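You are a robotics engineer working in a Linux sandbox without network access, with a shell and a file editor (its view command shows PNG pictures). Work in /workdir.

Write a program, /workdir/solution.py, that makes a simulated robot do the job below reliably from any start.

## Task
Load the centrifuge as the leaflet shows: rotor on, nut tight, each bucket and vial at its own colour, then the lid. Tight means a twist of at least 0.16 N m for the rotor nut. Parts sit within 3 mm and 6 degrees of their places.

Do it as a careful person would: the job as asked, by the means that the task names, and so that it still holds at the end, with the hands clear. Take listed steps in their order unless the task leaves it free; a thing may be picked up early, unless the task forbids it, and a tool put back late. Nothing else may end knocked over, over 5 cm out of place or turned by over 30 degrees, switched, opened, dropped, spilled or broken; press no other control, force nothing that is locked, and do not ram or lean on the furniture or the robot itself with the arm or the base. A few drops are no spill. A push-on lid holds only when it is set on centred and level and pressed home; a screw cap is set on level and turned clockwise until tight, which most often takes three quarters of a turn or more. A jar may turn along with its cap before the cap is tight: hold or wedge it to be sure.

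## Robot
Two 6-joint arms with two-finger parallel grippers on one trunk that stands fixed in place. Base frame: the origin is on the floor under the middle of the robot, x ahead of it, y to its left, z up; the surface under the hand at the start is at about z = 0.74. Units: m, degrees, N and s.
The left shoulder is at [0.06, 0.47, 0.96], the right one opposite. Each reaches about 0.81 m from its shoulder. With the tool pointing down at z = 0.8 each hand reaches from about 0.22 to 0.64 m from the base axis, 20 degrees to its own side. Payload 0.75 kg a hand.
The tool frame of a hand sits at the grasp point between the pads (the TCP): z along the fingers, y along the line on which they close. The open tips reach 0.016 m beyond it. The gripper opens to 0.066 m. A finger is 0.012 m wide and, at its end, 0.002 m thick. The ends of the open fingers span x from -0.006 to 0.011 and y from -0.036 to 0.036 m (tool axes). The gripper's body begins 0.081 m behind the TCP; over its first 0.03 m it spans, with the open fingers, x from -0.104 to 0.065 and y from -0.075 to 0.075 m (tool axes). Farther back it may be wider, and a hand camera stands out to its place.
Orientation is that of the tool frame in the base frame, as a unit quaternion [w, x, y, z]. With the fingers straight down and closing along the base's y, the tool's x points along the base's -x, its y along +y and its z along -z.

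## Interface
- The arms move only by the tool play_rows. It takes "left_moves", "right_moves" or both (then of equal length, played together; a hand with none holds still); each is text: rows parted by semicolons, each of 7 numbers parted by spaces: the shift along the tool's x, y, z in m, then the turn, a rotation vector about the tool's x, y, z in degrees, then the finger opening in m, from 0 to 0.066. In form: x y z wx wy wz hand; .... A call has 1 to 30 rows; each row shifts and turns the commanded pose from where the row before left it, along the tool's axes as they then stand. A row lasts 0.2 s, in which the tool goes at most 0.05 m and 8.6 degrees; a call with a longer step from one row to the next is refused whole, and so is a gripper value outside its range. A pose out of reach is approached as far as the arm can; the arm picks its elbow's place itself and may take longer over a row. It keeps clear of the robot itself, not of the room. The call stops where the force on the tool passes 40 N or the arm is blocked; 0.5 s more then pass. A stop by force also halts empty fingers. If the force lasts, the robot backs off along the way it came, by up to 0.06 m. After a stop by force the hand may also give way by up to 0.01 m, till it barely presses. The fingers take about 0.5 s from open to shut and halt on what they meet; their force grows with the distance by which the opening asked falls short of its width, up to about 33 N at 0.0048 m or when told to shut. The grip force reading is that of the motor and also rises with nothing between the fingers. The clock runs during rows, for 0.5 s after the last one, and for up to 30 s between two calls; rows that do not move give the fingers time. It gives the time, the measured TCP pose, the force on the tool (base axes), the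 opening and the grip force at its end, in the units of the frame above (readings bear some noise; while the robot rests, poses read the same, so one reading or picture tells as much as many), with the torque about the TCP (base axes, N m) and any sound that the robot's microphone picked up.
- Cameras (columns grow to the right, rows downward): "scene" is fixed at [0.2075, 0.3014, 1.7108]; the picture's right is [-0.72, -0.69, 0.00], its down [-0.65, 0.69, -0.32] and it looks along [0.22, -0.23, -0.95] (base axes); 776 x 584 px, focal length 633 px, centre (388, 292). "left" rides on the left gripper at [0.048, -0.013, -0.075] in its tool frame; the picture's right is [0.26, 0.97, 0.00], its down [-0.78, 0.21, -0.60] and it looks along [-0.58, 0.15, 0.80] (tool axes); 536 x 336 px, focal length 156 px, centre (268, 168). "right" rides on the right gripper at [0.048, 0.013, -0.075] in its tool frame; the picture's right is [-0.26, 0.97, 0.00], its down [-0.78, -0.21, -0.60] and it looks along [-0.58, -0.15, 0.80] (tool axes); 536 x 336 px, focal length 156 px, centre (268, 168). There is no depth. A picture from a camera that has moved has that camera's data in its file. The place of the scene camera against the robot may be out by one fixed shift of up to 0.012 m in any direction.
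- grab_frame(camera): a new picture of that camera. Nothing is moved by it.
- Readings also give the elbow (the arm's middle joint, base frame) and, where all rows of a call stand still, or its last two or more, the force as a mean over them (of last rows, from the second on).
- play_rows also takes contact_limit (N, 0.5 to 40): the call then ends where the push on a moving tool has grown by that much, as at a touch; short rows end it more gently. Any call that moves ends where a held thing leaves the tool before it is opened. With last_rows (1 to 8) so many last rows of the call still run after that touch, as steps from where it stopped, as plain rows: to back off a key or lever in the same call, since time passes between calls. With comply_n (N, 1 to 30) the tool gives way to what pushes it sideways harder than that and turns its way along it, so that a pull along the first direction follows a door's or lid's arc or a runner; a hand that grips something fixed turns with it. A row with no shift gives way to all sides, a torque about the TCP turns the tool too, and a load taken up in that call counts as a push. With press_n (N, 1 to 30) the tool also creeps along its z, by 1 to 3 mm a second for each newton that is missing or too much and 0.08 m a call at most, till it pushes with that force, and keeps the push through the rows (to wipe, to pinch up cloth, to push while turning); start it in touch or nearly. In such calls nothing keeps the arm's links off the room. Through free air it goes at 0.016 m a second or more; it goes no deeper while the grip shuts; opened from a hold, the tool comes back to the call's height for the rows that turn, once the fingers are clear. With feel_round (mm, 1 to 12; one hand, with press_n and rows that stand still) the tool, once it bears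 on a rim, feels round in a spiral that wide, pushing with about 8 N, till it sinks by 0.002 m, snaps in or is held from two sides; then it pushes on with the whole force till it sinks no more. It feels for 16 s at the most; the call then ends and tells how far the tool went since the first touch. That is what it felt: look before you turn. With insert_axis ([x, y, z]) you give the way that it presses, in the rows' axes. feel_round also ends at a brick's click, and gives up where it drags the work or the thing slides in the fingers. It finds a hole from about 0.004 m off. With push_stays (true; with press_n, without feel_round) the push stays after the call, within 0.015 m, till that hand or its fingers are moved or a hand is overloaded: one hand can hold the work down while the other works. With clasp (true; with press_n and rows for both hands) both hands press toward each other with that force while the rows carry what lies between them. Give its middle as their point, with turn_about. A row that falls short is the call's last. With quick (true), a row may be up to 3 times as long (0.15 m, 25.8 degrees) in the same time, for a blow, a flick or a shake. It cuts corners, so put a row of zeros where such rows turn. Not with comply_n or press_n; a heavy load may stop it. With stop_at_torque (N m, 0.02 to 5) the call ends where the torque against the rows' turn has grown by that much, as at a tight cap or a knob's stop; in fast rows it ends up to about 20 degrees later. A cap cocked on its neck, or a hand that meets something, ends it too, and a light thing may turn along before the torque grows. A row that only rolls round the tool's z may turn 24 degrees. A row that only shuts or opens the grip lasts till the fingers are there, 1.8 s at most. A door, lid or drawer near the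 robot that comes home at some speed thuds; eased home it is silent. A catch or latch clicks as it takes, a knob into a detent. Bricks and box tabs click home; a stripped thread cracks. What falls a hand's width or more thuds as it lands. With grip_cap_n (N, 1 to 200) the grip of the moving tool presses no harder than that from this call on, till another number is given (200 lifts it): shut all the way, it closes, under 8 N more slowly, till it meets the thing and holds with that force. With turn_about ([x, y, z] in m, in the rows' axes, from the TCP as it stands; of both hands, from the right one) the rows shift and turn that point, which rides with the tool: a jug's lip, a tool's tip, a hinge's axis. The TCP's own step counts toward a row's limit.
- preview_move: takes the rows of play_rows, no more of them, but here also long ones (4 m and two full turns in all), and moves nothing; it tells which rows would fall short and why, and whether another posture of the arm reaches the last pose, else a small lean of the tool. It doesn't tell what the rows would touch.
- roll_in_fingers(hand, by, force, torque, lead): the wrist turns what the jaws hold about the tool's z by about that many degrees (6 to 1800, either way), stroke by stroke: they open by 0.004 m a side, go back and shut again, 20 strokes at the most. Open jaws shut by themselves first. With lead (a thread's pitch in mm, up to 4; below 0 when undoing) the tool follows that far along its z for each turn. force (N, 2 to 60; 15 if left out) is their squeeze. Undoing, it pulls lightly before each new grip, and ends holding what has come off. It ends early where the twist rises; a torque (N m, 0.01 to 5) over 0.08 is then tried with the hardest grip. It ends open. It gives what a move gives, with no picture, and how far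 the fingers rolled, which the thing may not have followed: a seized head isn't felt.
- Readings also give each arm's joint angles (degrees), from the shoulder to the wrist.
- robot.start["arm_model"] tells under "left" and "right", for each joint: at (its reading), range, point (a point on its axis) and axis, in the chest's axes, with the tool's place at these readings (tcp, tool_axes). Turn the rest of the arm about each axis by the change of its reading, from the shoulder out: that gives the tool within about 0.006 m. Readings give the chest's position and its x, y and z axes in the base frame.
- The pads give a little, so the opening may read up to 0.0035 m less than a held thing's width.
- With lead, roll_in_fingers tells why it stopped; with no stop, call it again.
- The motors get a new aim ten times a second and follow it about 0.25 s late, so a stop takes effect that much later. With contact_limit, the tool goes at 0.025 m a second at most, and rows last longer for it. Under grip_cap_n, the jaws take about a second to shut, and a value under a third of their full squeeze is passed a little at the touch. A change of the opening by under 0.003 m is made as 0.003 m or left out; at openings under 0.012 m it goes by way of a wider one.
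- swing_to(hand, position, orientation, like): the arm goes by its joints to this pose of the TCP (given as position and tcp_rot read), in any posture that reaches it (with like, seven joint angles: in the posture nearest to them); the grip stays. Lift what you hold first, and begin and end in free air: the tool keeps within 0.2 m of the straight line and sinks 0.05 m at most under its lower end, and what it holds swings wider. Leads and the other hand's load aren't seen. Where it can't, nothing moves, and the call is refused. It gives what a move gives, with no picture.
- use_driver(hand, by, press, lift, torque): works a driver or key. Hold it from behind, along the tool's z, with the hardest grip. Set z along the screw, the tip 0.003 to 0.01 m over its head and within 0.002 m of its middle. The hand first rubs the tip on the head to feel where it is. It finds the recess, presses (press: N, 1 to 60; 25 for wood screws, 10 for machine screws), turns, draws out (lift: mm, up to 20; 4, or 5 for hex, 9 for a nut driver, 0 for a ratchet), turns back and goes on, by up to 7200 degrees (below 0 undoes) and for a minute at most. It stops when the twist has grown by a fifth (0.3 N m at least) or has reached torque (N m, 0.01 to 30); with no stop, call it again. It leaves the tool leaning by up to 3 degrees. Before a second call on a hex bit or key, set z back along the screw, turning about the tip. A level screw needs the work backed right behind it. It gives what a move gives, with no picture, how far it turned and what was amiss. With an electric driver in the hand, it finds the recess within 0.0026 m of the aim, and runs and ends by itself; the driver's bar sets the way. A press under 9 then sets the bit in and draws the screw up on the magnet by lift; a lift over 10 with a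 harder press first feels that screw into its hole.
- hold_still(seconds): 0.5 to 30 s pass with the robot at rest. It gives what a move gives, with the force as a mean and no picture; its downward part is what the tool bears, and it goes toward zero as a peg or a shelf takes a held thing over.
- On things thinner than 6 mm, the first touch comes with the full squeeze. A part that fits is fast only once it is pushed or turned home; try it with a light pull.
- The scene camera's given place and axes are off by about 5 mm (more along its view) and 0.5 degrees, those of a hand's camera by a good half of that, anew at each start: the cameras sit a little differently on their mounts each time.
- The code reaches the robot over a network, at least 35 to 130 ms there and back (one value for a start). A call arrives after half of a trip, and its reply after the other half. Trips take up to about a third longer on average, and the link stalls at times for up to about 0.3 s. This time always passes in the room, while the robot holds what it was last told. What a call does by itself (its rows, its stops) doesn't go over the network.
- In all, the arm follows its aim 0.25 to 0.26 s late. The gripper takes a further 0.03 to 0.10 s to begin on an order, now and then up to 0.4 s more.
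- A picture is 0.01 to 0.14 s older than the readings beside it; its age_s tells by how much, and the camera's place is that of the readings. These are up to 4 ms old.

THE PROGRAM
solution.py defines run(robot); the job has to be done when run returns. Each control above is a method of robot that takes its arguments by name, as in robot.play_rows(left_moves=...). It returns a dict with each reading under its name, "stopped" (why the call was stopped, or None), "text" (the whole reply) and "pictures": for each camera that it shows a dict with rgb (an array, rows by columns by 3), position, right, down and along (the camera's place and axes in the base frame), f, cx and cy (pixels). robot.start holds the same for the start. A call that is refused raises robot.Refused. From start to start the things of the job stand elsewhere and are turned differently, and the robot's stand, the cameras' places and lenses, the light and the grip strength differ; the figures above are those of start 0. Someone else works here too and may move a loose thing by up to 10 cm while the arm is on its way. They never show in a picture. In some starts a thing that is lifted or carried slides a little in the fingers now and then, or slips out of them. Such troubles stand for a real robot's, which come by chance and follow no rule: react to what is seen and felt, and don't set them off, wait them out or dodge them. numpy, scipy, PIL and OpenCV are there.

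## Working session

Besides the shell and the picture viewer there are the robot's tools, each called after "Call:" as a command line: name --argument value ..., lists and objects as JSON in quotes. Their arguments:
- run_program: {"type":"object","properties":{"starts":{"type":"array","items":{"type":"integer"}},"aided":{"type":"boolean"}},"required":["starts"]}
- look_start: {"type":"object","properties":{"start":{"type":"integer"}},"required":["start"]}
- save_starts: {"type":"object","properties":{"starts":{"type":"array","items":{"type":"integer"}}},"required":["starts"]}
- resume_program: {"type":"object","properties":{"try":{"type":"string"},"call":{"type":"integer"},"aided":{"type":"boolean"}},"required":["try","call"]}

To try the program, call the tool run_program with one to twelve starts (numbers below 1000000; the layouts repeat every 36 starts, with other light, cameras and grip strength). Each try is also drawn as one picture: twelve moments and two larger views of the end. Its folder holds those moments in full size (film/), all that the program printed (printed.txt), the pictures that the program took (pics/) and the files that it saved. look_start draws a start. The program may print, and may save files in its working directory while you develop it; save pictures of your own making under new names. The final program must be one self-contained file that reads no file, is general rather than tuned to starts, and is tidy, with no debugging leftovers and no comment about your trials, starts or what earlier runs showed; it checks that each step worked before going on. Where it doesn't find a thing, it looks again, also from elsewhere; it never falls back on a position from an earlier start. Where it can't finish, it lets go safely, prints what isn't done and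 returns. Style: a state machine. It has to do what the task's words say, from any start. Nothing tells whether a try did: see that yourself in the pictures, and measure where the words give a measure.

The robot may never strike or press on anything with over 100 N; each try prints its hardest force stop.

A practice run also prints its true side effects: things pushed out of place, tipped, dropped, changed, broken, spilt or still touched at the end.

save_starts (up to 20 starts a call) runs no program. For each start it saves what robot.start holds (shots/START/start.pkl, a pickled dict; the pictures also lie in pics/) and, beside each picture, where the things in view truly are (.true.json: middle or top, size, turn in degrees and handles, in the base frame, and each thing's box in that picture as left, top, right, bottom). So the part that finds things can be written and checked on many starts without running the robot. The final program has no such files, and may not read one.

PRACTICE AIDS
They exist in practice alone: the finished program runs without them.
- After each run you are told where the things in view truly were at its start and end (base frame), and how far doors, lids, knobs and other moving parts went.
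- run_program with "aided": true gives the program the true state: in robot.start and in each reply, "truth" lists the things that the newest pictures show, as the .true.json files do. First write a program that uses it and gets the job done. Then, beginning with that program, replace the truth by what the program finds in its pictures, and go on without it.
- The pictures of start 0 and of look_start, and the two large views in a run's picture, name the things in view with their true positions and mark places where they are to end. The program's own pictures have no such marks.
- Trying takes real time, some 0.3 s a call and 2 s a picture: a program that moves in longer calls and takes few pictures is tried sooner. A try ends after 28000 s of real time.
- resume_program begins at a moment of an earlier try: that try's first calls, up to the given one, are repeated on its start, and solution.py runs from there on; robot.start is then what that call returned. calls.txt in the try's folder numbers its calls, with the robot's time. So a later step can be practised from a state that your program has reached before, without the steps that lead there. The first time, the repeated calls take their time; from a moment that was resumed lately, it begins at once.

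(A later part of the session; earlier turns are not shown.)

```bash
cd /workdir && sed -n 1020,1500p solution.py
```

```text
    """A turn ended at the torque that it was given as its limit."""


class Arm:
    """One arm: its commands, its readings, and a running estimate of how they differ from the truth."""
    OFFSETS, SAG, BASE, DRIFT = slice(0, 6), slice(6, 9), slice(9, 15), slice(15, 21)
    DRIFT_COV = variances([.002] * 3, [.5 * DEG] * 3)
    # For each joint: its finest step, the scatter of its stops, and how fast its bias changes on the way.
    FINE = np.array([.03, .1, .12, .1, .08, .15]) * DEG
    SCATTER = np.array([.04, .2, .3, .22, .25, .2]) * DEG
    WANDER = np.array([.12, 1, 1, .9, .8, .6]) * DEG

    def __init__(self, robot, side):
        self.robot, self.side = robot, side
        self.sign = 1 if side == "left" else -1
        self.shoulder = pose(np.add(robot.start["chest position"], (.06, .47 * self.sign, 0)))
        self.mount = pose((.048, -.013 * self.sign, -.075),
                          rz(-14.84 * DEG * self.sign) @ ry(-36.62 * DEG) @ rz(90 * DEG))
        self.base = pose()
        self.errors, self.cov = np.zeros(21), None
        self.doubt()
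        self.friction = np.c_[np.zeros(6), np.ones(6)]
        self.friction_cov = np.array([variances(3 * scatter, .35) for scatter in self.SCATTER])
        self.q, self.shunned = None, []
        self.read(robot.start)
        self.start_afresh()
        self.grip = WIDEST

    # Readings and the true pose

    def doubt(self):
        """Trust the errors learned so far no more than a first guess."""
        self.cov = variances(np.array([.7, 1, 1.5, 2, 2, 3]) * DEG, [2 * DEG] * 3,
                             (.012, .012, .007), [.5 * DEG] * 3, [0] * 6)
        self.cov[self.DRIFT, self.DRIFT] = self.DRIFT_COV

    def read(self, reply):
        side = self.side
        self.reading = pose(reply[side + "_position"], quaternion_matrix(reply[side + "_tcp_rot"]))
        self.opening = reply[side + "_opening"]
        q = np.array(reply[side + "_joint angles"])[[0, 1, 3, 4, 5, 6]] * DEG
        q *= np.where([1, 0, 0, 1, 0, 1], -self.sign, 1)
        # The joint readings are coarser than the tool's position: refine them by it.
        T = forward(q)[0]
        J = np.transpose([gap(T, forward(q + 1e-6 * e)[0])[:3] / 1e-6 for e in np.eye(6)])
        q += np.linalg.lstsq(J, inner(self.shoulder, self.reading[:3, 3]) - T[:3, 3], rcond=.05)[0]
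        if self.q is not None:
            keep = np.ones(21)
            keep[self.DRIFT] = np.exp(-norm((q - self.q) * [1, 1, .6, .5, .5, .4]) / 1.5 - .003)
            self.errors *= keep
            self.cov *= np.outer(keep, keep)
            self.cov[self.DRIFT, self.DRIFT] += (1 - keep[-1] ** 2) * self.DRIFT_COV
        self.q = q

    def bend(self, q, errors):
        """True joint angles less their readings."""
        T, elbow = forward(q)
        out = rz(q[0])[:, 0]
        wrist = T[:3, 3] - T[:3, 2] * HAND
        hand = wrist + .5 * HAND * T[:3, 2]
        loads = np.array([hand @ out - .5, (hand - elbow) @ out - .3, (hand - wrist) @ out * np.cos(q[3])])
        bend = errors[self.OFFSETS].copy()
        bend[[1, 2, 4]] += errors[self.SAG] * loads / .5
        return bend

    def root(self, errors):
        return nudged(self.base @ self.shoulder, errors[self.BASE])

    def tool_at(self, q, errors):
        return nudged(self.root(errors) @ forward(q + self.bend(q, errors))[0], errors[self.DRIFT])

    @property
    def tool(self):
        """The best estimate of the tool's true pose."""
        return self.tool_at(self.q, self.errors)

    def postures(self, T):
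        """True joint angles and the wrist's distance from the shoulder, for one or many tool poses."""
        return backward(inverse(self.root(self.errors)) @ T)

    def joints_for(self, T):
        """What the joints read when the tool is truly at T."""
        true = self.postures(nudged(T, -self.errors[self.DRIFT]))[0]
        return true - self.bend(true - self.bend(true, self.errors), self.errors)

    # Seeing

    def picture(self, bodies):
        view = View(self.robot.grab_frame(camera=self.side)["pictures"][self.side])
        view.T = self.tool @ self.mount
        view.blockers = [Fingers(self.tool, self.opening), *bodies]
        return view

    def calibrate_mount(self):
        """Find how the camera sits on the gripper, from the fingers in its picture."""
        view = self.picture([])
        view.T, view.blockers = self.mount, []
        fit = align(view, [Fingers(pose(), self.opening)], variances([.003] * 3, [.003] * 3))
        if fit.hits[0] > .5 * fit.samples[0]:
            self.mount = view.T

    def camera_uncertainty(self):
        camera = self.tool @ self.mount
        H = np.transpose([gap(camera, self.tool_at(self.q, self.errors + 1e-6 * e) @ self.mount) / 1e-6
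                          for e in np.eye(21)])
        return H, H @ self.cov @ H.T + variances([.0003] * 3, [.1 * DEG] * 3)

    def learn(self, view, fit):
        """Take in where a picture was found to be taken from."""
        H, prior = self.camera_uncertainty()
        gain = self.cov @ H.T @ np.linalg.inv(prior)
        self.errors += gain @ fit.step[:6]
        self.cov -= gain @ (prior - fit.cov[:6, :6]) @ gain.T
        self.errors[self.DRIFT] += gap(self.tool, view.T @ inverse(self.mount)) * .7

    # Moving

    def friction_terms(self, q):
        """How each joint's reading less its aim depends on its bias and on its slack."""
        widths = np.array([.14, .25 + 1.1 * norm(forward(q)[0][:2, 3]), .45, .12, .15, .1]) * DEG
        return np.c_[np.ones(6), -self.lead * widths]

    def play(self, aims, grip=None, **options):
        """Command a run of joint aims, one a row or more if they lie far apart."""
        self.grip = self.grip if grip is None else grip
        rows = []
        for aim in aims:
            target = forward(aim)[0]
            step = gap(self.command, target)
            start, n = self.command, int(max(norm(step[:3]) / .045, norm(step[3:]) / (8.5 * DEG))) + 1
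            for k in range(1, n + 1):
                before, self.command = self.command, nudged(start, step * k / n)
                row = inverse(before) @ self.command
                rows.append(" ".join(f"{x:.6f}" for x in (*row[:3, 3], *rotvec(row[:3, :3]) / DEG, self.grip)))
        for first in range(0, len(rows), 30):
            reply = self.robot.play_rows(**{self.side + "_moves": "; ".join(rows[first:first + 30])}, **options)
            self.read(reply)
            if reply["stopped"]:
                self.start_afresh()
                tight = "stop_at_torque" in options and "torque" in reply["stopped"]
                raise (TorqueReached if tight else Setback)(f"the {self.side} arm was {reply['stopped']}")
            if any("out of reach" in key for key in reply):
                meant = self.command
                self.command = forward(self.q - (self.friction_terms(self.q) * self.friction).sum(1))[0]
                if norm(gap(meant, self.command) * [1, 1, 1, .1, .1, .1]) > .008:
                    raise Setback(f"the {self.side} arm could not reach its aim")

    def start_afresh(self):
        """After a stop or a swing the command is the measured pose."""
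        self.command, self.lead = inverse(self.shoulder) @ self.reading, np.zeros(6)
        self.friction_cov[:, 0, 0] += (4 * self.SCATTER) ** 2

    def follow(self, path, grip=None, free=True, **options):
        """Bring the joint readings along a path, leading each joint by its slack in the way it has to go."""
        before, aims, way = self.q, [], abs(path[-1] - self.q).max()
        for q in path:
            self.lead = np.clip(self.lead + (q - before) / self.FINE, -1, 1)
            terms = self.friction_terms(q)
            aims.append(q - (terms * self.friction).sum(1))
            aims[-1][2] = max(aims[-1][2], ELBOW_OFFSET + 9 * DEG)
            before = q
        self.play(aims, grip, **options)
        self.friction_cov[:, 0, 0] += (self.WANDER * (min(way, .6) + .08)) ** 2
        if free:
            spread = np.einsum("jab,jb->ja", self.friction_cov, terms)
            gain = spread / ((spread * terms).sum(1) + (self.SCATTER * (1 + 2 * min(way, .5))) ** 2)[:, None]
            self.friction += gain * (self.q - backward(self.command)[0] - (terms * self.friction).sum(1))[:, None]
            self.friction[:, 1] = np.clip(self.friction[:, 1], .2, 2.2)
            self.friction_cov -= gain[:, :, None] * spread[:, None]

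    def straight(self, start, end, pace):
        """The joint readings that take the tool straight from one true pose to another."""
        step = gap(start, end)
        n = int(max(norm(step[:3]) / pace, norm(step[3:]) / (7.7 * DEG))) + 1
        return [self.joints_for(nudged(start, step * k / n)) for k in range(1, n + 1)]

    def move(self, *poses, pace=.01, grip=None, free=True, **options):
        """Go straight through true tool poses; free says that the tool ends touching nothing."""
        path = [q for start, end in zip((self.tool, *poses), poses) for q in self.straight(start, end, pace)]
        self.follow(path + path[-1:], grip, free, **options)

    def settle(self, T, tolerance):
        """Correct the tool's place a few times over, sideways before downward, till it is near enough to T."""
        for k in range(4):
            off = gap(T, self.tool)[:3]
            if off[2] > .006 and norm(off[:2]) > .002:
                self.move(shifted(T, EZ * off[2]), pace=.006)
            if norm(off) > tolerance * (1 + k // 2):
                self.move(T, pace=.006)

    def hop(self, up, over, goal, grip=None):
        """Go straight up to one true tool pose, by the joints over to the next, and straight down to the goal."""
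        first, last = self.joints_for(up), self.joints_for(over)
        n = int(max(norm(gap(up, over)[:3]) / .03, abs(last - first).max() / (7 * DEG))) + 1
        across = list(np.linspace(first, last, n + 1)[1:])
        legs = self.straight(self.tool, up, .025), across, self.straight(over, goal, .025)
        self.follow([q for leg in legs for q in leg + leg[-1:]], grip)

        self.play([backward(self.command)[0]] * 2, opening)

    def swing(self, T):
        """Go to a pose in the robot's own frame by the robot's own way."""
        position, orientation = list(T[:3, 3]), matrix_quaternion(T[:3, :3])
        self.read(self.robot.swing_to(hand=self.side, position=position, orientation=orientation))
        self.start_afresh()


# ---------------------------------------------------------------- planning

LEANS = np.arange(-90, 91, 7.5) * DEG
HEADINGS = np.arange(36) * 10 * DEG
# The tool's orientations on a part, in that part's frame, for every heading: one on its head at
# each lean from its axis, then two across its body and two that take it from end to end.
HOLDS = np.array([[rz(h) @ R for h in HEADINGS] for R in [
    *(ry(np.pi - lean) for lean in [*LEANS, LEANS[0], LEANS[-1]]), rot(EX * np.pi / 2), rot(-EX * np.pi / 2)]])
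ON_HEAD = slice(len(LEANS))
# The heading that each hold has once the part is turned by each of the headings.
TURNED = (np.arange(36)[:, None] + np.arange(36)) % 36
STOP_COST = 5.0

Transfer = namedtuple("Transfer", "cost arm hold opening target height final")


class Obstacle(Body):
    def __init__(self, T, *solids):
        super().__init__(T)
        self.solids = solids


def surroundings(base, feeder):
    """The table, what stands behind and beside the board, and the robot's own trunk."""
    return [Obstacle(pose(), Box((-.3, .9), (-1, 1), (-.1, TABLE)), Box((.27, .9), (-1, 1), (-.1, .4)),
                     feeder or Box((-.02, .6), (-.7, -.32), (-.1, FEEDER_TOP))),
            Obstacle(base, Box((-1, .17), (-1, 1), (0, .858)))]


def room(X, bodies):
    """Distance of points from the nearest of the bodies."""
    out = np.ones(X.shape[:-1])
    for body in bodies:
        near = norm(X - body.middle) < body.radius + .06 if isinstance(body, Part) else out > 0
        out[near] = np.minimum(out[near], body.distance(X[near]))
    return out


def gripper_room(tools, opening, bodies):
    """For tool poses: how far each point of the gripper is from the bodies, and the gap that it should keep."""
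    points, margins = gripper_points(opening)
    X = points @ np.swapaxes(tools[:, :3, :3], 1, 2) + tools[:, None, :3, 3]
    # The bowl's thin rim could pass between the points on the gripper's body, so to them the bowl is solid.
    return np.minimum(room(X, bodies), np.where(points[:, 2] < -.065, BOWL.distance(X), 1)), margins


def strain(arm, T, rise=0.0):
    """How awkward tool poses are for an arm: infinite where it cannot take them or rise from them.

    Poses like those in which the arm has had a setback count as more awkward.
    """
    q, stretch = arm.postures(T)
    raised = T.copy()
    raised[..., 2, 3] += rise
    q_raised, stretch_raised = arm.postures(raised)
    cost = (np.maximum(stretch - .55, 0) / .025) ** 2 + (np.maximum(25 * DEG - q[..., 4], 0) / (12 * DEG)) ** 2
    cost += (np.maximum(stretch - .588, 0) / .005) ** 2 + (np.maximum(.3 - stretch, 0) / .04) ** 2
    cost += (q[..., 3] / 1.2) ** 2 + (q[..., 5] / 2) ** 2
    cost += (np.maximum(q_raised[..., 4] - 112 * DEG, 0) / (5 * DEG)) ** 2
    for place in arm.shunned:
        alike = np.einsum("...ij,ij", T[..., :3, :3], place[:3, :3]) > 1 + 2 * np.cos(20 * DEG)
        cost += 3 * (alike & (norm(T[..., :3, 3] - place[:3, 3]) < .06))
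    within = ((q > JOINT_RANGE[:, 0]) & (q < JOINT_RANGE[:, 1])).all(-1)
    return np.where(within & (stretch < .596) & (stretch_raised < .601), cost, np.inf)


def holds_on(part):
    heights = [part.grip_height] * len(LEANS) + [.35 * part.height] * 2 + [.5 * part.height] * 2
    T = np.tile(np.eye(4), (*HOLDS.shape[:2], 1, 1))
    T[..., :3, :3], T[..., :3, 3] = HOLDS, np.outer(heights, EZ)[:, None] - HOLDS @ PAD
    T[-2:] = T[-2:] @ pose(EZ * -.0015)
    return T


def width_in(part, hold):
    body, head = part.solids[-2:]
    across = 2 * np.where(hold[..., 2, :] @ np.r_[PAD, 1] < head.bottom, body.radius, head.radius)
    return np.where(abs(hold[..., 2, 1]) > .7, part.height, across)


def hold_costs(arms, part, T, bodies, plays=(.007, .003), rise=.035):
    """For a part at T, the cost of every hold with every arm, and the opening that goes with it."""
    holds = holds_on(part)
    tools = T @ holds
    strains = np.array([strain(arm, tools, rise) for arm in arms])
    widths = np.maximum(width_in(part, holds), part.width * (tilt(T) < 33 * DEG))
    usable = np.isfinite(strains).any(0) & (abs(tools[..., 2, 1]) < .4) & (tools[..., 2, 2] < .05) & (widths < WIDEST)
    costs, openings = np.full(usable.shape, np.inf), np.zeros(usable.shape)
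    if part.radius > part.width:
        bodies = [*bodies, Obstacle(T, part.solids[0])]
    for width, play in itertools.product(np.unique(widths), plays):
        todo, opening = usable & (widths == width) & (costs > 1.5), min(width + 2 * play, WIDEST)
        space, margins = gripper_room(tools[todo], opening, bodies)
        spare = (space - margins).min(1)
        cost = 3 * np.maximum(1 - spare / .004, 0) ** 2 + 15 * (spare < 0) + 2 - (opening - width) / plays[0]
        graze = (.3 * margins - space).max(1)
        cost += np.where(graze > .0012, np.inf, 25 * (graze > 0))
        openings[todo] = np.where(cost < costs[todo], opening, openings[todo])
        costs[todo] = np.minimum(cost, costs[todo])
    costs[len(LEANS):] += 3
    slant = np.arccos(np.clip(-tools[..., 2, 2], -1, 1))
    return strains + costs + (slant / (45 * DEG)) ** 2 + (tools[..., 2, 1] / .12) ** 2, openings


def resting_places(part, bodies):
    """Free poses in which a part can be put down on the way, upright or else lying."""
    front = min(-.125, -.093 - part.radius)
    places = [(front, y, 0) for y in (-.09, -.045, 0, .045, .09)] + [(.055, y, 0) for y in (-.165, .165)]
    if part.radius < .02:
        places += [(-.068, y, HOUSING.high[2]) for y in (-.078, .078)]
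        places += [(*(rack.low + rack.high)[:2] / 2, rack.high[2]) for rack in (BUCKET_RACK, VIAL_RACK)]
    poses = [pose(place) for place in places if BOARD.distance(np.multiply(place, (1, 1, 0)) + [-.007, 0, -.001]) < 0]
    if part.lying:
        poses += [shifted(T, (*(place - outer(T, EZ * part.height / 2)[:2]), 0))
                  for place in ((-.125, 0), (.02, .16), (.04, -.16)) for T in list(rests(part, 0, part.tilts[-1]))[::2]]
    others = [body for body in bodies if isinstance(body, Part)]
    points = np.vstack([part.points, part.points * (1, 1, .5)])
    poses = [T for T in poses if room(outer(T, points), others).min() > .015
             and min(solid.distance(outer(T, points) + EZ * .006).min() for solid in Kit.solids) > .002]
    return poses + [part.T] * (part.flat and not part.placed)


def plan_transfer(arms, part, goal, bodies, detours):
    """The first transfer of the cheapest way to a goal, with or without stops to take a new hold."""
    taking, openings = hold_costs(arms, part, part.T, bodies)
    # The camera has to see past the part to the hole, and not at a grazing angle.
    sight = np.c_[[*np.minimum(((LEANS / DEG - 8) / 22) ** 2, ((LEANS / DEG + 60) / 15) ** 2 + 3), *[np.inf] * 4]]
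    wrong_way = np.where(part.keyed & (np.arange(36) % 18 > 0), np.inf, 0)[:, None]
    ends = []
    for k, height in enumerate(part.let_go):
        rise = part.entry + .008 - height
        leaving = hold_costs(arms, part, shifted(goal, EZ * max(height, 0)), bodies, (.003,), rise)[0]
        ends.append((leaving + sight + 1.5 * k)[..., TURNED] + wrong_way)
    ends = np.array(ends)
    options = list(ends + (0 if part.flat or part.kind == "lid" else np.inf))
    targets = [(goal, height, True) for height in part.let_go]
    places = resting_places(part, bodies) if detours else []
    if places:
        stops = np.array([hold_costs(arms, part, T, bodies)[0][..., TURNED] + T[2, 3] / .06 for T in places])
        onward = ends.min((0, 3)) + np.array([0 if tilt(T) < 33 * DEG else np.inf for T in places])[:, None, None, None]
        for _ in range(3):
            to_go = STOP_COST + (stops + onward[:, :, :, None]).min((1, 2, 4))
            through = stops + to_go[:, None, None, :, None]
            onward = np.minimum(onward, through.min((0, 3)))
        options += list(through)
        targets += [(T, 0.0, False) for T in places]
    costs = np.array(options) + taking[:, :, None]
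    best = option, arm, lean, turn, side = np.unravel_index(np.argmin(costs), costs.shape)
    target, height, final = targets[option]
    return Transfer(costs[best], arms[arm], holds_on(part)[lean, side], openings[lean, side],
                    target @ pose(R=rz(HEADINGS[turn])), height, final)


def plan_stroke(arms, nut, bodies):
    """The arm, the hold to begin with and the clockwise angle that turn the nut farthest at one go."""
    costs = hold_costs(arms, nut, pose((*SPINDLE, nut.seat)), bodies, (.004,), .03)[0][:, ON_HEAD]
    best = (-np.inf, None, None, 0)
    for (arm, lean, first), count in itertools.product(np.argwhere(costs < 12), range(3, 13)):
        worth = count - abs(LEANS[lean]) * 5 - 3 * costs[arm, lean, (first - np.arange(count + 1)) % 36].max()
        if worth > best[0]:
            best = worth, arms[arm], holds_on(nut)[lean, first], HEADINGS[count]
    return best[1:]


# ---------------------------------------------------------------- the work cell

# Where the hands wait, in the robot's frame, for the left side.
PARKING = ((.3, .46, 1.05), (.22, .66, 1.05))
# The gap that a travelling hand keeps from things, and the detail from which on a sighting is trusted.
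BERTH, SURE = .028, 400
# The angles about the pads at which a held part is looked for when it is not as it was taken.
SWINGS = np.array([-75, -50, -25, 25, 50, 75]) * DEG

InHand = namedtuple("InHand", "hold hits samples")


def fit_in_hand(view, part, tool, hold, slide, swing):
    """Fit a held part's pose in the tool's frame: it slides mostly downward, and swings about the pads."""
    part.T, closing = tool @ hold, tool[:3, 1]
    across = unit(np.cross(closing, EZ))
    shifts = (np.cross(closing, across) * slide, across * slide / 5, closing * .0003)
    axis = part.T[:3, 2]
    turns = (closing * swing * (abs(closing @ axis) < .7), np.cross(closing, axis) * (.3 * DEG + swing / 15),
             axis * swing * part.keyed)
    spread = np.array([*(np.r_[shift, 0, 0, 0] for shift in shifts),
                       *(np.r_[np.cross(turn, part.T[:3, 3] - outer(tool, PAD)), turn] for turn in turns)])
    fit = align(view, loose=part, loose_cov=spread.T @ spread)
    return InHand(inverse(tool) @ part.T, fit.hits[1], fit.samples[1])


class Cell:
    """The arms, the kit and the parts as they are known, with the moves and looks that all steps share."""

    def __init__(self, robot):
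        self.robot, self.kit, self.parts = robot, Kit(), []
        self.arms = [Arm(robot, side) for side in ("left", "right")]
        self.base, self.feeder, self.active, self.levels = None, None, None, LOW_LEVELS
        self.held, self.in_hand, self.as_taken = None, None, None

    def obstacles(self, but=None):
        return [self.kit, *surroundings(self.base, self.feeder), *(part for part in self.parts if part is not but)]

    def loose(self):
        return [part for part in self.parts if not part.placed and part is not self.held]

    # Looking

    def overview(self):
        """Find the kit and the parts with the scene camera; False if the kit is not to be seen."""
        view = View(self.robot.grab_frame(camera="scene")["pictures"]["scene"])
        base = find_kit(view, self.kit)
        if base is None:
            return False
        if self.base is None or norm(gap(inverse(base), inverse(self.base)) * [1, 1, 1, .3, .3, .3]) > .004:
            self.base, self.parts = base, [part for part in self.parts if part.placed]
            for arm in self.arms:
                arm.base = base
        self.take_stock(view)
        return True

    def look(self, arm, part=None, cov=None):
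        """Take a picture with a hand, place it on the kit, and refine the pose of one part in it.

        Returns the view, and whether that part was seen.
        """
        if self.held:
            self.held.T = arm.tool @ self.in_hand
        view = arm.picture([self.kit, *self.parts])
        landmarks = [self.kit] + [p for p in self.parts if p.placed and p.kind == "rotor" and p is not part]
        before = part and part.T
        for doubt in (0, 8):
            arm.cov[arm.DRIFT, arm.DRIFT] += doubt * arm.DRIFT_COV
            fit = locate(view, landmarks, arm.camera_uncertainty()[1], part, cov)
            if fit:
                break
        else:
            arm.doubt()
            raise Setback("the kit is not where it was")
        seen = fit.hits[1] >= max(8, .45 * fit.samples[1])
        arm.learn(view, fit)
        view.blockers[0].T = view.T @ inverse(arm.mount)
        if part and not seen:
            part.T = before
        return view, seen

    def take_stock(self, view, doubted=None):
        """Bring the list of loose parts up to date with a view; a doubted part has to be found anew."""
        self.feeder = self.feeder or find_feeder(view)
        matches = {part: recognise(view, part) for part in self.loose()}
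        unsure = [part for part, match in matches.items() if match is None or match < .7 or part is doubted]
        found = Search(view, self.kit, [part for part in self.parts if part not in unsure], self.levels).find()
        for old, match in matches.items():
            new = min(found, key=lambda part: norm(part.middle - old.middle), default=None)
            if old in unsure and new and norm(new.middle - old.middle) < .016:
                found.remove(new)
                kept = new if old is doubted or new.detail > .9 * old.detail else old
            elif match is None:
                continue
            elif match < .45:
                self.parts.remove(old)
                continue
            else:
                kept = old
            self.parts[self.parts.index(old)], kept.views = kept, [*old.views[-3:], view]
            if old is doubted and (kept.lying or isinstance(kept, Nut)):
                reconsider(kept, self.kit)
        for new in sorted(found, key=lambda part: -part.detail):
            lacking = sum(str(part) == str(new) for part in self.parts) < new.count
            clear = room(outer(new.T, new.points * (.5, .5, 1)), self.parts).min() > 0
            if clear and (lacking or new.detail > SURE) and not (self.feeder and self.feeder.distance(new.middle) < 0):
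                self.parts.append(new)
                new.views = [view]
        for part in self.loose():
```

```bash
cd /workdir && sed -n 1500,2004p solution.py
```

```text
        for part in self.loose():
            push_clear(part)

    def take(self, arm, part):
        self.held, part.placed, self.levels = part, False, LOW_LEVELS
        self.in_hand = self.as_taken = inverse(arm.tool) @ part.T

    def look_in_hand(self, arm, view):
        """Measure how the held part sits in the fingers, and notice if it has slid or swung."""
        part, tool = self.held, view.T @ inverse(arm.mount)
        near = fit_in_hand(view, part, tool, self.as_taken, .0004, .6 * DEG)
        far = fit_in_hand(view, part, tool, self.as_taken, .005, 10 * DEG)
        if max(near.hits, far.hits) < .45 * far.samples:
            swung = max((fit_in_hand(view, part, tool, turned(self.as_taken, PAD, ry(angle)), .003, 10 * DEG)
                         for angle in SWINGS), key=lambda fit: fit.hits - .4 * fit.samples)
            far = swung if swung.hits > max(.55 * swung.samples, 1.5 * far.hits, 40) else far
        moved = norm(outer(far.hold, part.points) - outer(self.as_taken, part.points)).max()
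        clearly_better = far.hits > max(1.1 * near.hits + 2, .4 * far.samples)
        if clearly_better or (moved > .003 and far.hits > max(near.hits, .6 * far.samples)):
            self.as_taken = far.hold
            near = far
        self.in_hand = near.hold
        part.T = arm.tool @ self.in_hand

    # Moving

    def clearance(self, arm, tools):
        """For each tool pose, how near the gripper or what it holds comes to anything else."""
        tools, bodies = np.array(tools), self.obstacles(self.held)
        gaps = gripper_room(tools, arm.opening if self.held else arm.grip, bodies)[0].min(1)
        if self.held:
            load = np.array([outer(T @ self.in_hand, self.held.points) for T in tools])
            gaps = np.minimum(gaps, room(load, bodies).min(1))
        return gaps

    def raised(self, arm, T, level):
        """T lifted to a level, then tipped and drawn in as far as the wrist's range and the arm's reach demand."""
        T = shifted(T, EZ * max(level - T[2, 3], 0))
        for _ in range(3):
            q = arm.joints_for(T)
            T = T @ pose(R=rot(rz(-q[5]) @ EY * min(JOINT_RANGE[4, 1] - q[4], 0)))
        wrist = T[:3, 3] - T[:3, 2] * HAND - arm.root(arm.errors)[:3, 3]
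        excess = norm(wrist[:2]) - np.sqrt(.598 ** 2 - wrist[2] ** 2)
        return shifted(T, -unit(wrist * [1, 1, 0]) * max(excess, 0))

    def rise(self, arm, height):
        arm.move(self.raised(arm, arm.tool, arm.tool[2, 3] + height), pace=.008)

    def travel(self, arm, goal, grip=None):
        """Go to a pose through free air, no higher than it takes to keep clear of things."""
        if self.active not in (None, arm):
            self.park()
        self.active = arm
        root, goal, best = arm.root(arm.errors), self.raised(arm, goal, -1), None
        for level in np.arange(.03, .31, .03):
            up, over = self.raised(arm, arm.tool, level), self.raised(arm, goal, level)
            across = np.linspace(*arm.postures(np.array([up, over]))[0], 25)
            spare = self.clearance(arm, [root @ forward(q)[0] for q in across]).min() - BERTH
            for low, high in ((arm.tool, up), (goal, over)):
                gaps = self.clearance(arm, [nudged(low, gap(low, high) * t) for t in np.linspace(0, 1, 9)])
                spare = min(spare, gaps.min() - min(gaps[0] - .002, BERTH))
            if best is None or spare > best[0] + .002:
                best = spare, up, over
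            if spare >= 0:
                break
        arm.hop(*best[1:], goal, grip)

    def parking(self, arm, choice=0):
        return pose(np.multiply(PARKING[choice], (1, arm.sign, 1)), ry(np.pi))

    def park(self):
        """Take the working hand out of the way."""
        if self.active:
            self.travel(self.active, self.base @ self.parking(self.active))
            self.active = None

    def look_at(self, X, distance, lean):
        """A view of a point from a distance, by the hand that gets there best at about a lean, or None."""
        best = (np.inf, None, None)
        for arm in self.arms:
            T = np.tile(np.eye(4), (len(LEANS), len(HEADINGS), 1, 1))
            T[..., :3, :3] = HOLDS[ON_HEAD]
            T[..., :3, 3] = X - HOLDS[ON_HEAD] @ (arm.mount[:3, 3] + arm.mount[:3, 2] * distance)
            costs = (strain(arm, T) + abs(LEANS[:, None] - lean) / (10 * DEG)).ravel()
            order = np.argsort(costs)[:60]
            T = T.reshape(-1, 4, 4)[order]
            costs = np.where(self.clearance(arm, T) > .03, costs[order], np.inf)
            if costs.min() < best[0]:
                best = costs.min(), arm, T[np.argmin(costs)]
        _, arm, T = best
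        if arm:
            self.travel(arm, T, WIDEST)
            return self.look(arm)[0]
        return None


# ---------------------------------------------------------------- the job

# Points that the hands look at: always the first four, the others while a part is lacking.
LOOKOUTS = ((-.11, .19), (.08, .22), (-.1, -.2), (.08, -.2), (-.17, -.12), (-.1, -.32), (-.18, -.28), (.16, -.24),
            (-.16, 0), (.035, 0), (-.19, .14), (-.16, .3), (-.02, .14), (-.04, .31), (.15, .28))
MOST_SETBACKS, MOST_SWING = 25, 18 * DEG
# The twist that tells that the nut is tight, and the limit and the angle of its last turn.
TIGHT, FIRM, LAST_TURN = .175, .35, 115 * DEG
NUT_TURNS = 10


class Slot:
    """The place of one part: on the spindle, or at a point of the part in another slot."""

    def __init__(self, sort, colour=None, carrier=None, at=(0, 0)):
        self.sort, self.colour, self.carrier, self.at, self.part = sort, colour, carrier, at, None

    def __str__(self):
        return str(self.sort(None, self.colour))

    @property
    def T(self):
        xy = outer(self.carrier.part.T, (*self.at, 0))[:2] if self.carrier else SPINDLE
        return pose((*xy, self.sort.seat))

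    @property
    def drift(self):
        """How far the place has moved with the rotor, which has some play on its key."""
        return np.r_[wrap(self.T[:2, 3] - SPINDLE, Rotor.pitch), 0]

    def takes(self, part):
        return type(part) is self.sort and part.colour == self.colour

    def holds(self, part):
        off = part.T[:3, 3] - self.T[:3, 3]
        turn = abs(wrap(heading(part.T), np.pi)) * part.keyed
        level = max(tilt(part.T), turn) < 6 * DEG
        return self.takes(part) and level and norm(off[:2]) < part.astray and off[2] < part.proud

    def fill(self, part):
        self.part, part.placed = part, True
        part.T = pose(part.T[:3, 3], rz(heading(part.T)))


class Job:
    """A state machine: each state is a method that does one step and returns the next state."""

    def __init__(self, robot):
        self.robot, self.cell = robot, Cell(robot)
        rotor = Slot(Rotor)
        buckets = [Slot(Bucket, colour, rotor, at) for colour, at in Rotor.holes]
        self.nut = Slot(Nut)
        self.stages = [[rotor], [self.nut], buckets, [Slot(Vial, slot.colour, slot) for slot in buckets], [Slot(Lid)]]
        self.slot = self.part = self.transfer = self.origin = self.taken_at = None
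        self.screwed = self.tight = self.diverted = False
        self.setbacks, self.surveys, self.replans = [], 0, 0

    def run(self):
        state = self.survey
        while state:
            try:
                state = state()
            except (Setback, self.robot.Refused, np.linalg.LinAlgError, cv2.error) as setback:
                state = self.after(setback)
        missing = [str(slot) for stage in self.stages for slot in stage if not slot.part]
        if missing:
            print(f"Not done, as {self.setbacks[-1]}. Not in place: {', '.join(missing)}.")
        if not self.tight:
            print("Not done: the rotor nut was not felt to be tight.")

    def after(self, setback):
        """Note a setback, and pick the state that deals with it."""
        self.setbacks.append(str(setback))
        if self.cell.active:
            self.cell.active.shunned.append(self.cell.active.tool)
        excess = len(self.setbacks) - MOST_SETBACKS
        if excess < 3:
            return self.recover
        return self.finish if excess == 3 else None

    # Helpers

    @property
    def arm(self):
        return self.transfer.arm

    @property
    def stage(self):
        return next(stage for stage in self.stages if self.slot in stage)

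    def lacking(self):
        """The empty slots for which no part is known."""
        spare, out = self.cell.loose(), []
        for slot in (slot for stage in self.stages for slot in stage if not slot.part):
            part = next(filter(slot.takes, spare), None)
            spare.remove(part) if part else out.append(slot)
        return out

    def target(self):
        """Where the held part is to go, by the newest measurements."""
        T = self.transfer.target
        return pose(self.slot.T[:3, 3], T[:3, :3]) if self.transfer.final else T

    def tool_for(self, height):
        """The tool's pose that holds the part at a height over its target."""
        return shifted(self.target(), EZ * height) @ inverse(self.cell.in_hand)

    def height(self):
        """How far the held part is over its target."""
        return self.part.T[2, 3] - self.target()[2, 3]

    def engaged(self):
        """Whether the held part is already some way into its place."""
        off = (self.arm.tool @ self.cell.in_hand - self.target())[:3, 3]
        return self.transfer.final and norm(off[:2]) < .005 and off[2] < self.part.deep

    def check_hold(self):
        if not -.0045 < self.arm.opening - width_in(self.part, self.transfer.hold) < .002:
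            raise Setback(f"the {self.part} is not between the fingers")

    def watch(self):
        """Measure the held part and what it goes into, in one picture."""
        self.check_hold()
        cell, final = self.cell, self.transfer.final
        off = (self.arm.tool @ cell.in_hand - self.target())[:3, 3]
        in_sight = final and self.slot.carrier and norm(off[:2]) < .03 and off[2] > self.part.entry + .012
        carrier = self.slot.carrier.part if in_sight else None
        cell.look_in_hand(self.arm, cell.look(self.arm, carrier, carrier and carrier.play)[0])
        if not self.diverted and cell.in_hand[:3, 2] @ self.transfer.hold[2, :3] < np.cos(MOST_SWING):
            raise Setback(f"the {self.part} has swung round in the fingers")

    def let_go(self):
        self.arm.set_grip(min(max(width_in(self.part, self.transfer.hold), self.part.width) + .007, WIDEST))
        self.cell.held = None

    def track(self, shift):
        if not self.cell.look(self.arm, self.part, self.part.freedom(shift, 3 * DEG))[1]:
            raise Setback(f"the {self.part} is not where it was")

    def stroke(self, arm, hold, arc, torque):
        """Grip the nut, turn it clockwise through an arc, let go and turn back; True if it bore the torque."""
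        nut, opening, borne = self.nut.part, arm.grip, False
        self.cell.look(arm, nut, variances(.0005, .0005, .001, 0, 0, 0))
        angles = np.linspace(0, arc, int(arc / (7.3 * DEG)) + 2)
        tools = [pose((*SPINDLE, nut.T[2, 3]), rz(-angle)) @ hold for angle in angles]
        arm.settle(tools[0], .0022)
        arm.set_grip(0)
        if abs(arm.opening - nut.width) > .004:
            raise Setback("the nut is not between the fingers")
        try:
            arm.move(*tools[1:], free=False, stop_at_torque=torque)
        except TorqueReached:
            borne = True
        arm.set_grip(opening)
        reached = np.argmin([norm(gap(tool, arm.tool)) for tool in tools])
        arm.move(*tools[:max(reached, 1)][::-1])
        return borne

    # States

    def survey(self):
        """Find the kit and the parts from afar."""
        cell = self.cell
        cell.park()
        for choice in np.roll(range(len(PARKING)), self.surveys):
            for arm in cell.arms:
                arm.swing(cell.parking(arm, choice))
            if cell.overview():
                break
        else:
            raise Setback("the kit is not to be seen")
        self.surveys += 1
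        if self.slot:
            return self.review
        for arm in cell.arms:
            arm.calibrate_mount()
        return self.search

    def review(self):
        """Look into the bowl, each time from another angle, and see which places of this stage are truly filled."""
        cell = self.cell
        view = cell.look_at(np.array([*SPINDLE, RIM]), .19, (20, 20, 0, -20, 35)[self.surveys % 5] * DEG)
        for slot in self.stage if view else ():
            near = [part for part in filter(slot.takes, cell.loose()) if norm((part.T - slot.T)[:2, 3]) < .015]
            part = slot.part or (near[0] if near else slot.sort(slot.T, slot.colour))
            before, known = part.T, part in cell.parts
            cov = part.freedom(.0015, 3 * DEG) + variances(0, 0, part.proud / 4, 0, 0, 0)
            fit = align(view, loose=part, loose_cov=cov)
            share = fit.hits[1] / fit.samples[1] if fit.samples[1] >= 25 else .45
            colour = colour_shown(view, part) if part.colour else 1
            possible = known or any(empty.takes(part) for empty in self.lacking())
            if possible and share > .55 and colour > .85 and slot.holds(part):
                cell.parts += [] if known else [part]
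                slot.fill(part)
            elif known and (share < .3 or (fit.samples[1] >= 25 and max(share, colour) < .55)):
                cell.parts.remove(part)
                slot.part = None
            else:
                part.T = before
        return self.search

    def search(self):
        """Look closer with the hands: once all round the board, and further on while a part is lacking."""
        for k, point in enumerate(LOOKOUTS):
            if self.lacking() or (k < 4 and not self.slot):
                view = self.cell.look_at(np.array([*point, .025]), .22 if k < 4 else .19, -7 * DEG)
                if view:
                    self.cell.take_stock(view)
        return self.choose

    def choose(self):
        """Pick the next slot, the part for it and the way to get it there."""
        cell = self.cell
        if len(self.setbacks) > MOST_SETBACKS:
            return self.finish
        if self.nut.part and not self.screwed:
            return self.tighten
        slots = next(filter(None, ([slot for slot in stage if not slot.part] for stage in self.stages)), None)
        if not slots:
            return self.finish
        if any(slot in self.lacking() for slot in slots):
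            self.setbacks.append("a part is not to be found")
            cell.levels = ALL_LEVELS
            return self.survey if self.setbacks.count(self.setbacks[-1]) < 6 else self.finish
        # The hardest place to reach comes first, while there is most room round it.
        for slot in sorted(slots, key=lambda s: -min(norm((arm.root(arm.errors) - s.T)[:2, 3]) for arm in cell.arms)):
            for detours in (False, True):
                plans = [(plan_transfer(cell.arms, part, slot.T, cell.obstacles(part), detours), part)
                         for part in filter(slot.takes, cell.loose())]
                self.transfer, self.part = min(plans, key=lambda plan: plan[0].cost + 5 * (plan[1].detail < SURE))
                if self.transfer.cost < (np.inf if detours else STOP_COST + 2):
                    self.slot = slot
                    return self.approach
        for part in filter(slots[0].takes, cell.loose()):
            cell.parts.remove(part)
        raise Setback(f"there is no way to take the {slots[0]} to its place")

    def approach(self):
        """Go over the part and make sure that it lies as the plan has it."""
        cell, part, planned = self.cell, self.part, self.part.T
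        cell.travel(self.arm, shifted(planned @ self.transfer.hold, EZ * .05), min(self.transfer.opening + .01, WIDEST))
        part.detail = 0
        cell.take_stock(cell.look(self.arm)[0], part if len(part.tilts) > 1 else None)
        for now in filter(self.slot.takes, cell.loose()):
            if now.keyed:
                now.T = min(now.T, now.T @ pose(R=rz(np.pi)), key=lambda T: norm(gap(planned, T)))
            elif not now.lying:
                now.T = pose(now.T[:3, 3], between(planned[:3, 2], now.T[:3, 2]) @ planned[:3, :3])
            step = gap(planned, now.T)
            if norm(step[:3]) < .004 and norm(step[3:]) < 8 * DEG:
                self.part, self.replans = now, 0
                return self.grasp
        self.replans += 1
        if self.replans > 4:
            self.replans = 0
            raise Setback(f"the {part} is not where it was")
        return self.choose

    def grasp(self):
        cell, arm, part, hold = self.cell, self.arm, self.part, self.transfer.hold
        part.views = []
        for height, doubt in ((.022, .002), (0, .001)):
            arm.move(shifted(part.T @ hold, EZ * height), pace=.007, grip=self.transfer.opening)
            self.track(doubt)
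        arm.settle(part.T @ hold, .0012)
        arm.set_grip(0)
        self.check_hold()
        cell.look(arm, part, part.freedom(.002, 3 * DEG))
        cell.take(arm, part)
        self.origin, self.taken_at, self.diverted = part.T, arm.tool, False
        cell.rise(arm, .045)
        self.watch()
        return self.insert if self.transfer.final else self.set_down

    def set_down(self):
        """Put the held part down on its resting place."""
        self.cell.travel(self.arm, self.tool_for(.03))
        self.watch()
        self.arm.move(self.tool_for(.012), pace=.006)
        self.watch()
        for depth in (.002, .005):
            self.arm.move(self.tool_for(-depth), pace=.004, free=False)
            self.watch()
            if self.height() < .0015:
                break
        return self.release

    def insert(self):
        """Lower the part into its place; if it lands on the rim, come back up and aim away from that side."""
        cell, arm, entry, aside = self.cell, self.arm, self.part.entry, np.zeros(3)
        cell.travel(arm, self.tool_for(entry + .035))
        self.watch()
        for _ in range(8):
            for over in (.018, .011, .005):
                arm.move(cell.raised(arm, shifted(self.tool_for(entry + over), aside), -1), pace=.005)
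                if over != .011:
                    self.watch()
            arm.move(shifted(self.tool_for(entry - .007), aside), pace=.004, free=False)
            self.watch()
            if self.height() < max(entry - .003, self.part.proud):
                arm.move(shifted(self.tool_for(self.transfer.height), -self.slot.drift), pace=.004, free=False)
                self.watch()
                if self.height() < self.part.deep:
                    return self.release
            aside = .0006 * unit((self.target() - self.part.T)[:3, 3] * [1, 1, 0])
            cell.rise(arm, entry + .025 - self.height())
        raise Setback(f"the {self.part} does not go into its place")

    def release(self):
        cell, part = self.cell, self.part
        self.let_go()
        T, final = self.target(), self.transfer.final
        xy = (T if final and self.slot.carrier else part.T)[:2, 3]
        part.T = pose((*xy, T[2, 3] + .005 * (final and self.slot is self.nut)), T[:3, :3])
        cell.rise(self.arm, .04)
        return self.check

    def check(self):
        """See that the part stands where it was put; before the lid goes on, look over all the vials."""
        part, final = self.part, self.transfer.final
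        cov = part.freedom(.002, 3 * DEG) + variances(0, 0, .003, .03, .03, 0) * final
        seen = self.cell.look(self.arm, part, cov)[1]
        if not seen or (final and not self.slot.holds(part)):
            raise Setback(f"the {part} did not stay where it was put")
        if not final:
            return self.choose
        self.slot.fill(part)
        last_vial = isinstance(part, Vial) and all(slot.part for slot in self.stage)
        return self.review if last_vial else self.choose

    def tighten(self):
        """Screw the nut down till it sits on the rotor and has borne the twist twice, then give it a firm last turn."""
        cell, nut, rotor = self.cell, self.nut.part, self.stages[0][0].part
        arm, hold, arc = plan_stroke(cell.arms, nut, cell.obstacles(nut))
        if not arm:
            raise Setback("there is no room to turn the nut")
        cell.travel(arm, pose((*SPINDLE, nut.T[2, 3] + .025)) @ hold, nut.width + .009)
        borne, levels = [], []
        for _ in range(int(NUT_TURNS * 2 * np.pi / arc)):
            borne.append(self.stroke(arm, hold, arc, TIGHT))
            levels.append(nut.T[2, 3])
            down = levels[-1] < max(nut.seat, rotor.T[2, 3] + rotor.height) + .003
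            self.tight = (sum(borne[-3:]) >= 2 and down) or sum(borne[-5:]) == 5
            stalled = sum(level < levels[-1] + .0004 for level in levels) * arc > 3 * np.pi
            if self.tight or (stalled and down):
                for _ in range(int(np.ceil(LAST_TURN / arc))):
                    self.tight |= self.stroke(arm, hold, arc, FIRM)
                self.screwed = True
                cell.rise(arm, .04)
                return self.survey
        raise Setback("the nut does not get tight")

    def recover(self):
        """After a setback: get the hand clear, put down what it still holds, and take stock anew."""
        cell, arm = self.cell, self.cell.active
        if arm:
            if cell.held:
                arm.set_grip(0)
                if abs(arm.opening - width_in(cell.held, self.transfer.hold)) < .0045:
                    return self.release if self.engaged() else self.put_back if self.diverted else self.put_aside
                cell.parts.remove(cell.held)
                cell.held = None
            arm.set_grip(min(max(arm.opening + .007, arm.grip), WIDEST))
            cell.rise(arm, .05)
        for part in cell.loose():
            part.detail = min(part.detail, SURE)
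        return self.survey if len(self.setbacks) <= MOST_SETBACKS else self.finish

    def put_aside(self):
        """Find the easiest resting place for the held part, as it now sits in the fingers."""
        cell, arm, part = self.cell, self.arm, self.part
        self.diverted = True
        cell.rise(arm, .04)
        cell.look_in_hand(arm, cell.look(arm)[0])
        bodies, part.T = cell.obstacles(part), self.origin
        places = [T for T in (*resting_places(part, bodies), self.origin) if T is not self.origin or not in_rack(part)]
        places = np.array([T @ pose(R=rz(turn)) for T in places for turn in HEADINGS]).reshape(-1, 4, 4)
        tools = places @ inverse(cell.in_hand)
        spare = np.subtract(*gripper_room(tools, arm.opening + .008, bodies)).min(1)
        costs = strain(arm, tools, .035) + np.where(spare > 0, .004 / (abs(spare) + .001), np.inf)
        costs += 2 * tools[:, 2, 2] - 3 * places[:, 2, 2] + places[:, 2, 3] / .06
        if not np.isfinite(costs).any():
            return self.put_back
        self.transfer = self.transfer._replace(target=places[np.argmin(costs)], final=False)
        return self.set_down

    def put_back(self):
        """Return the held part to where it was taken from, and let it go there."""
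        self.cell.travel(self.arm, shifted(self.taken_at, EZ * .05))
        with suppress(Setback):
            self.arm.move(self.taken_at, pace=.005, free=False)
        self.let_go()
        self.part.T = self.origin
        return self.recover

    def finish(self):
        """Lower whatever is still held till it touches, let go, and take the hand clear."""
        cell, arm = self.cell, self.cell.active
        if cell.held:
            height = (arm.tool @ cell.in_hand)[2, 3] - TABLE
            with suppress(Setback):
                arm.move(shifted(arm.tool, -EZ * height), free=False, contact_limit=10)
            self.let_go()
            cell.rise(arm, .06)
        cell.park()


def run(robot):
    Job(robot).run()
```

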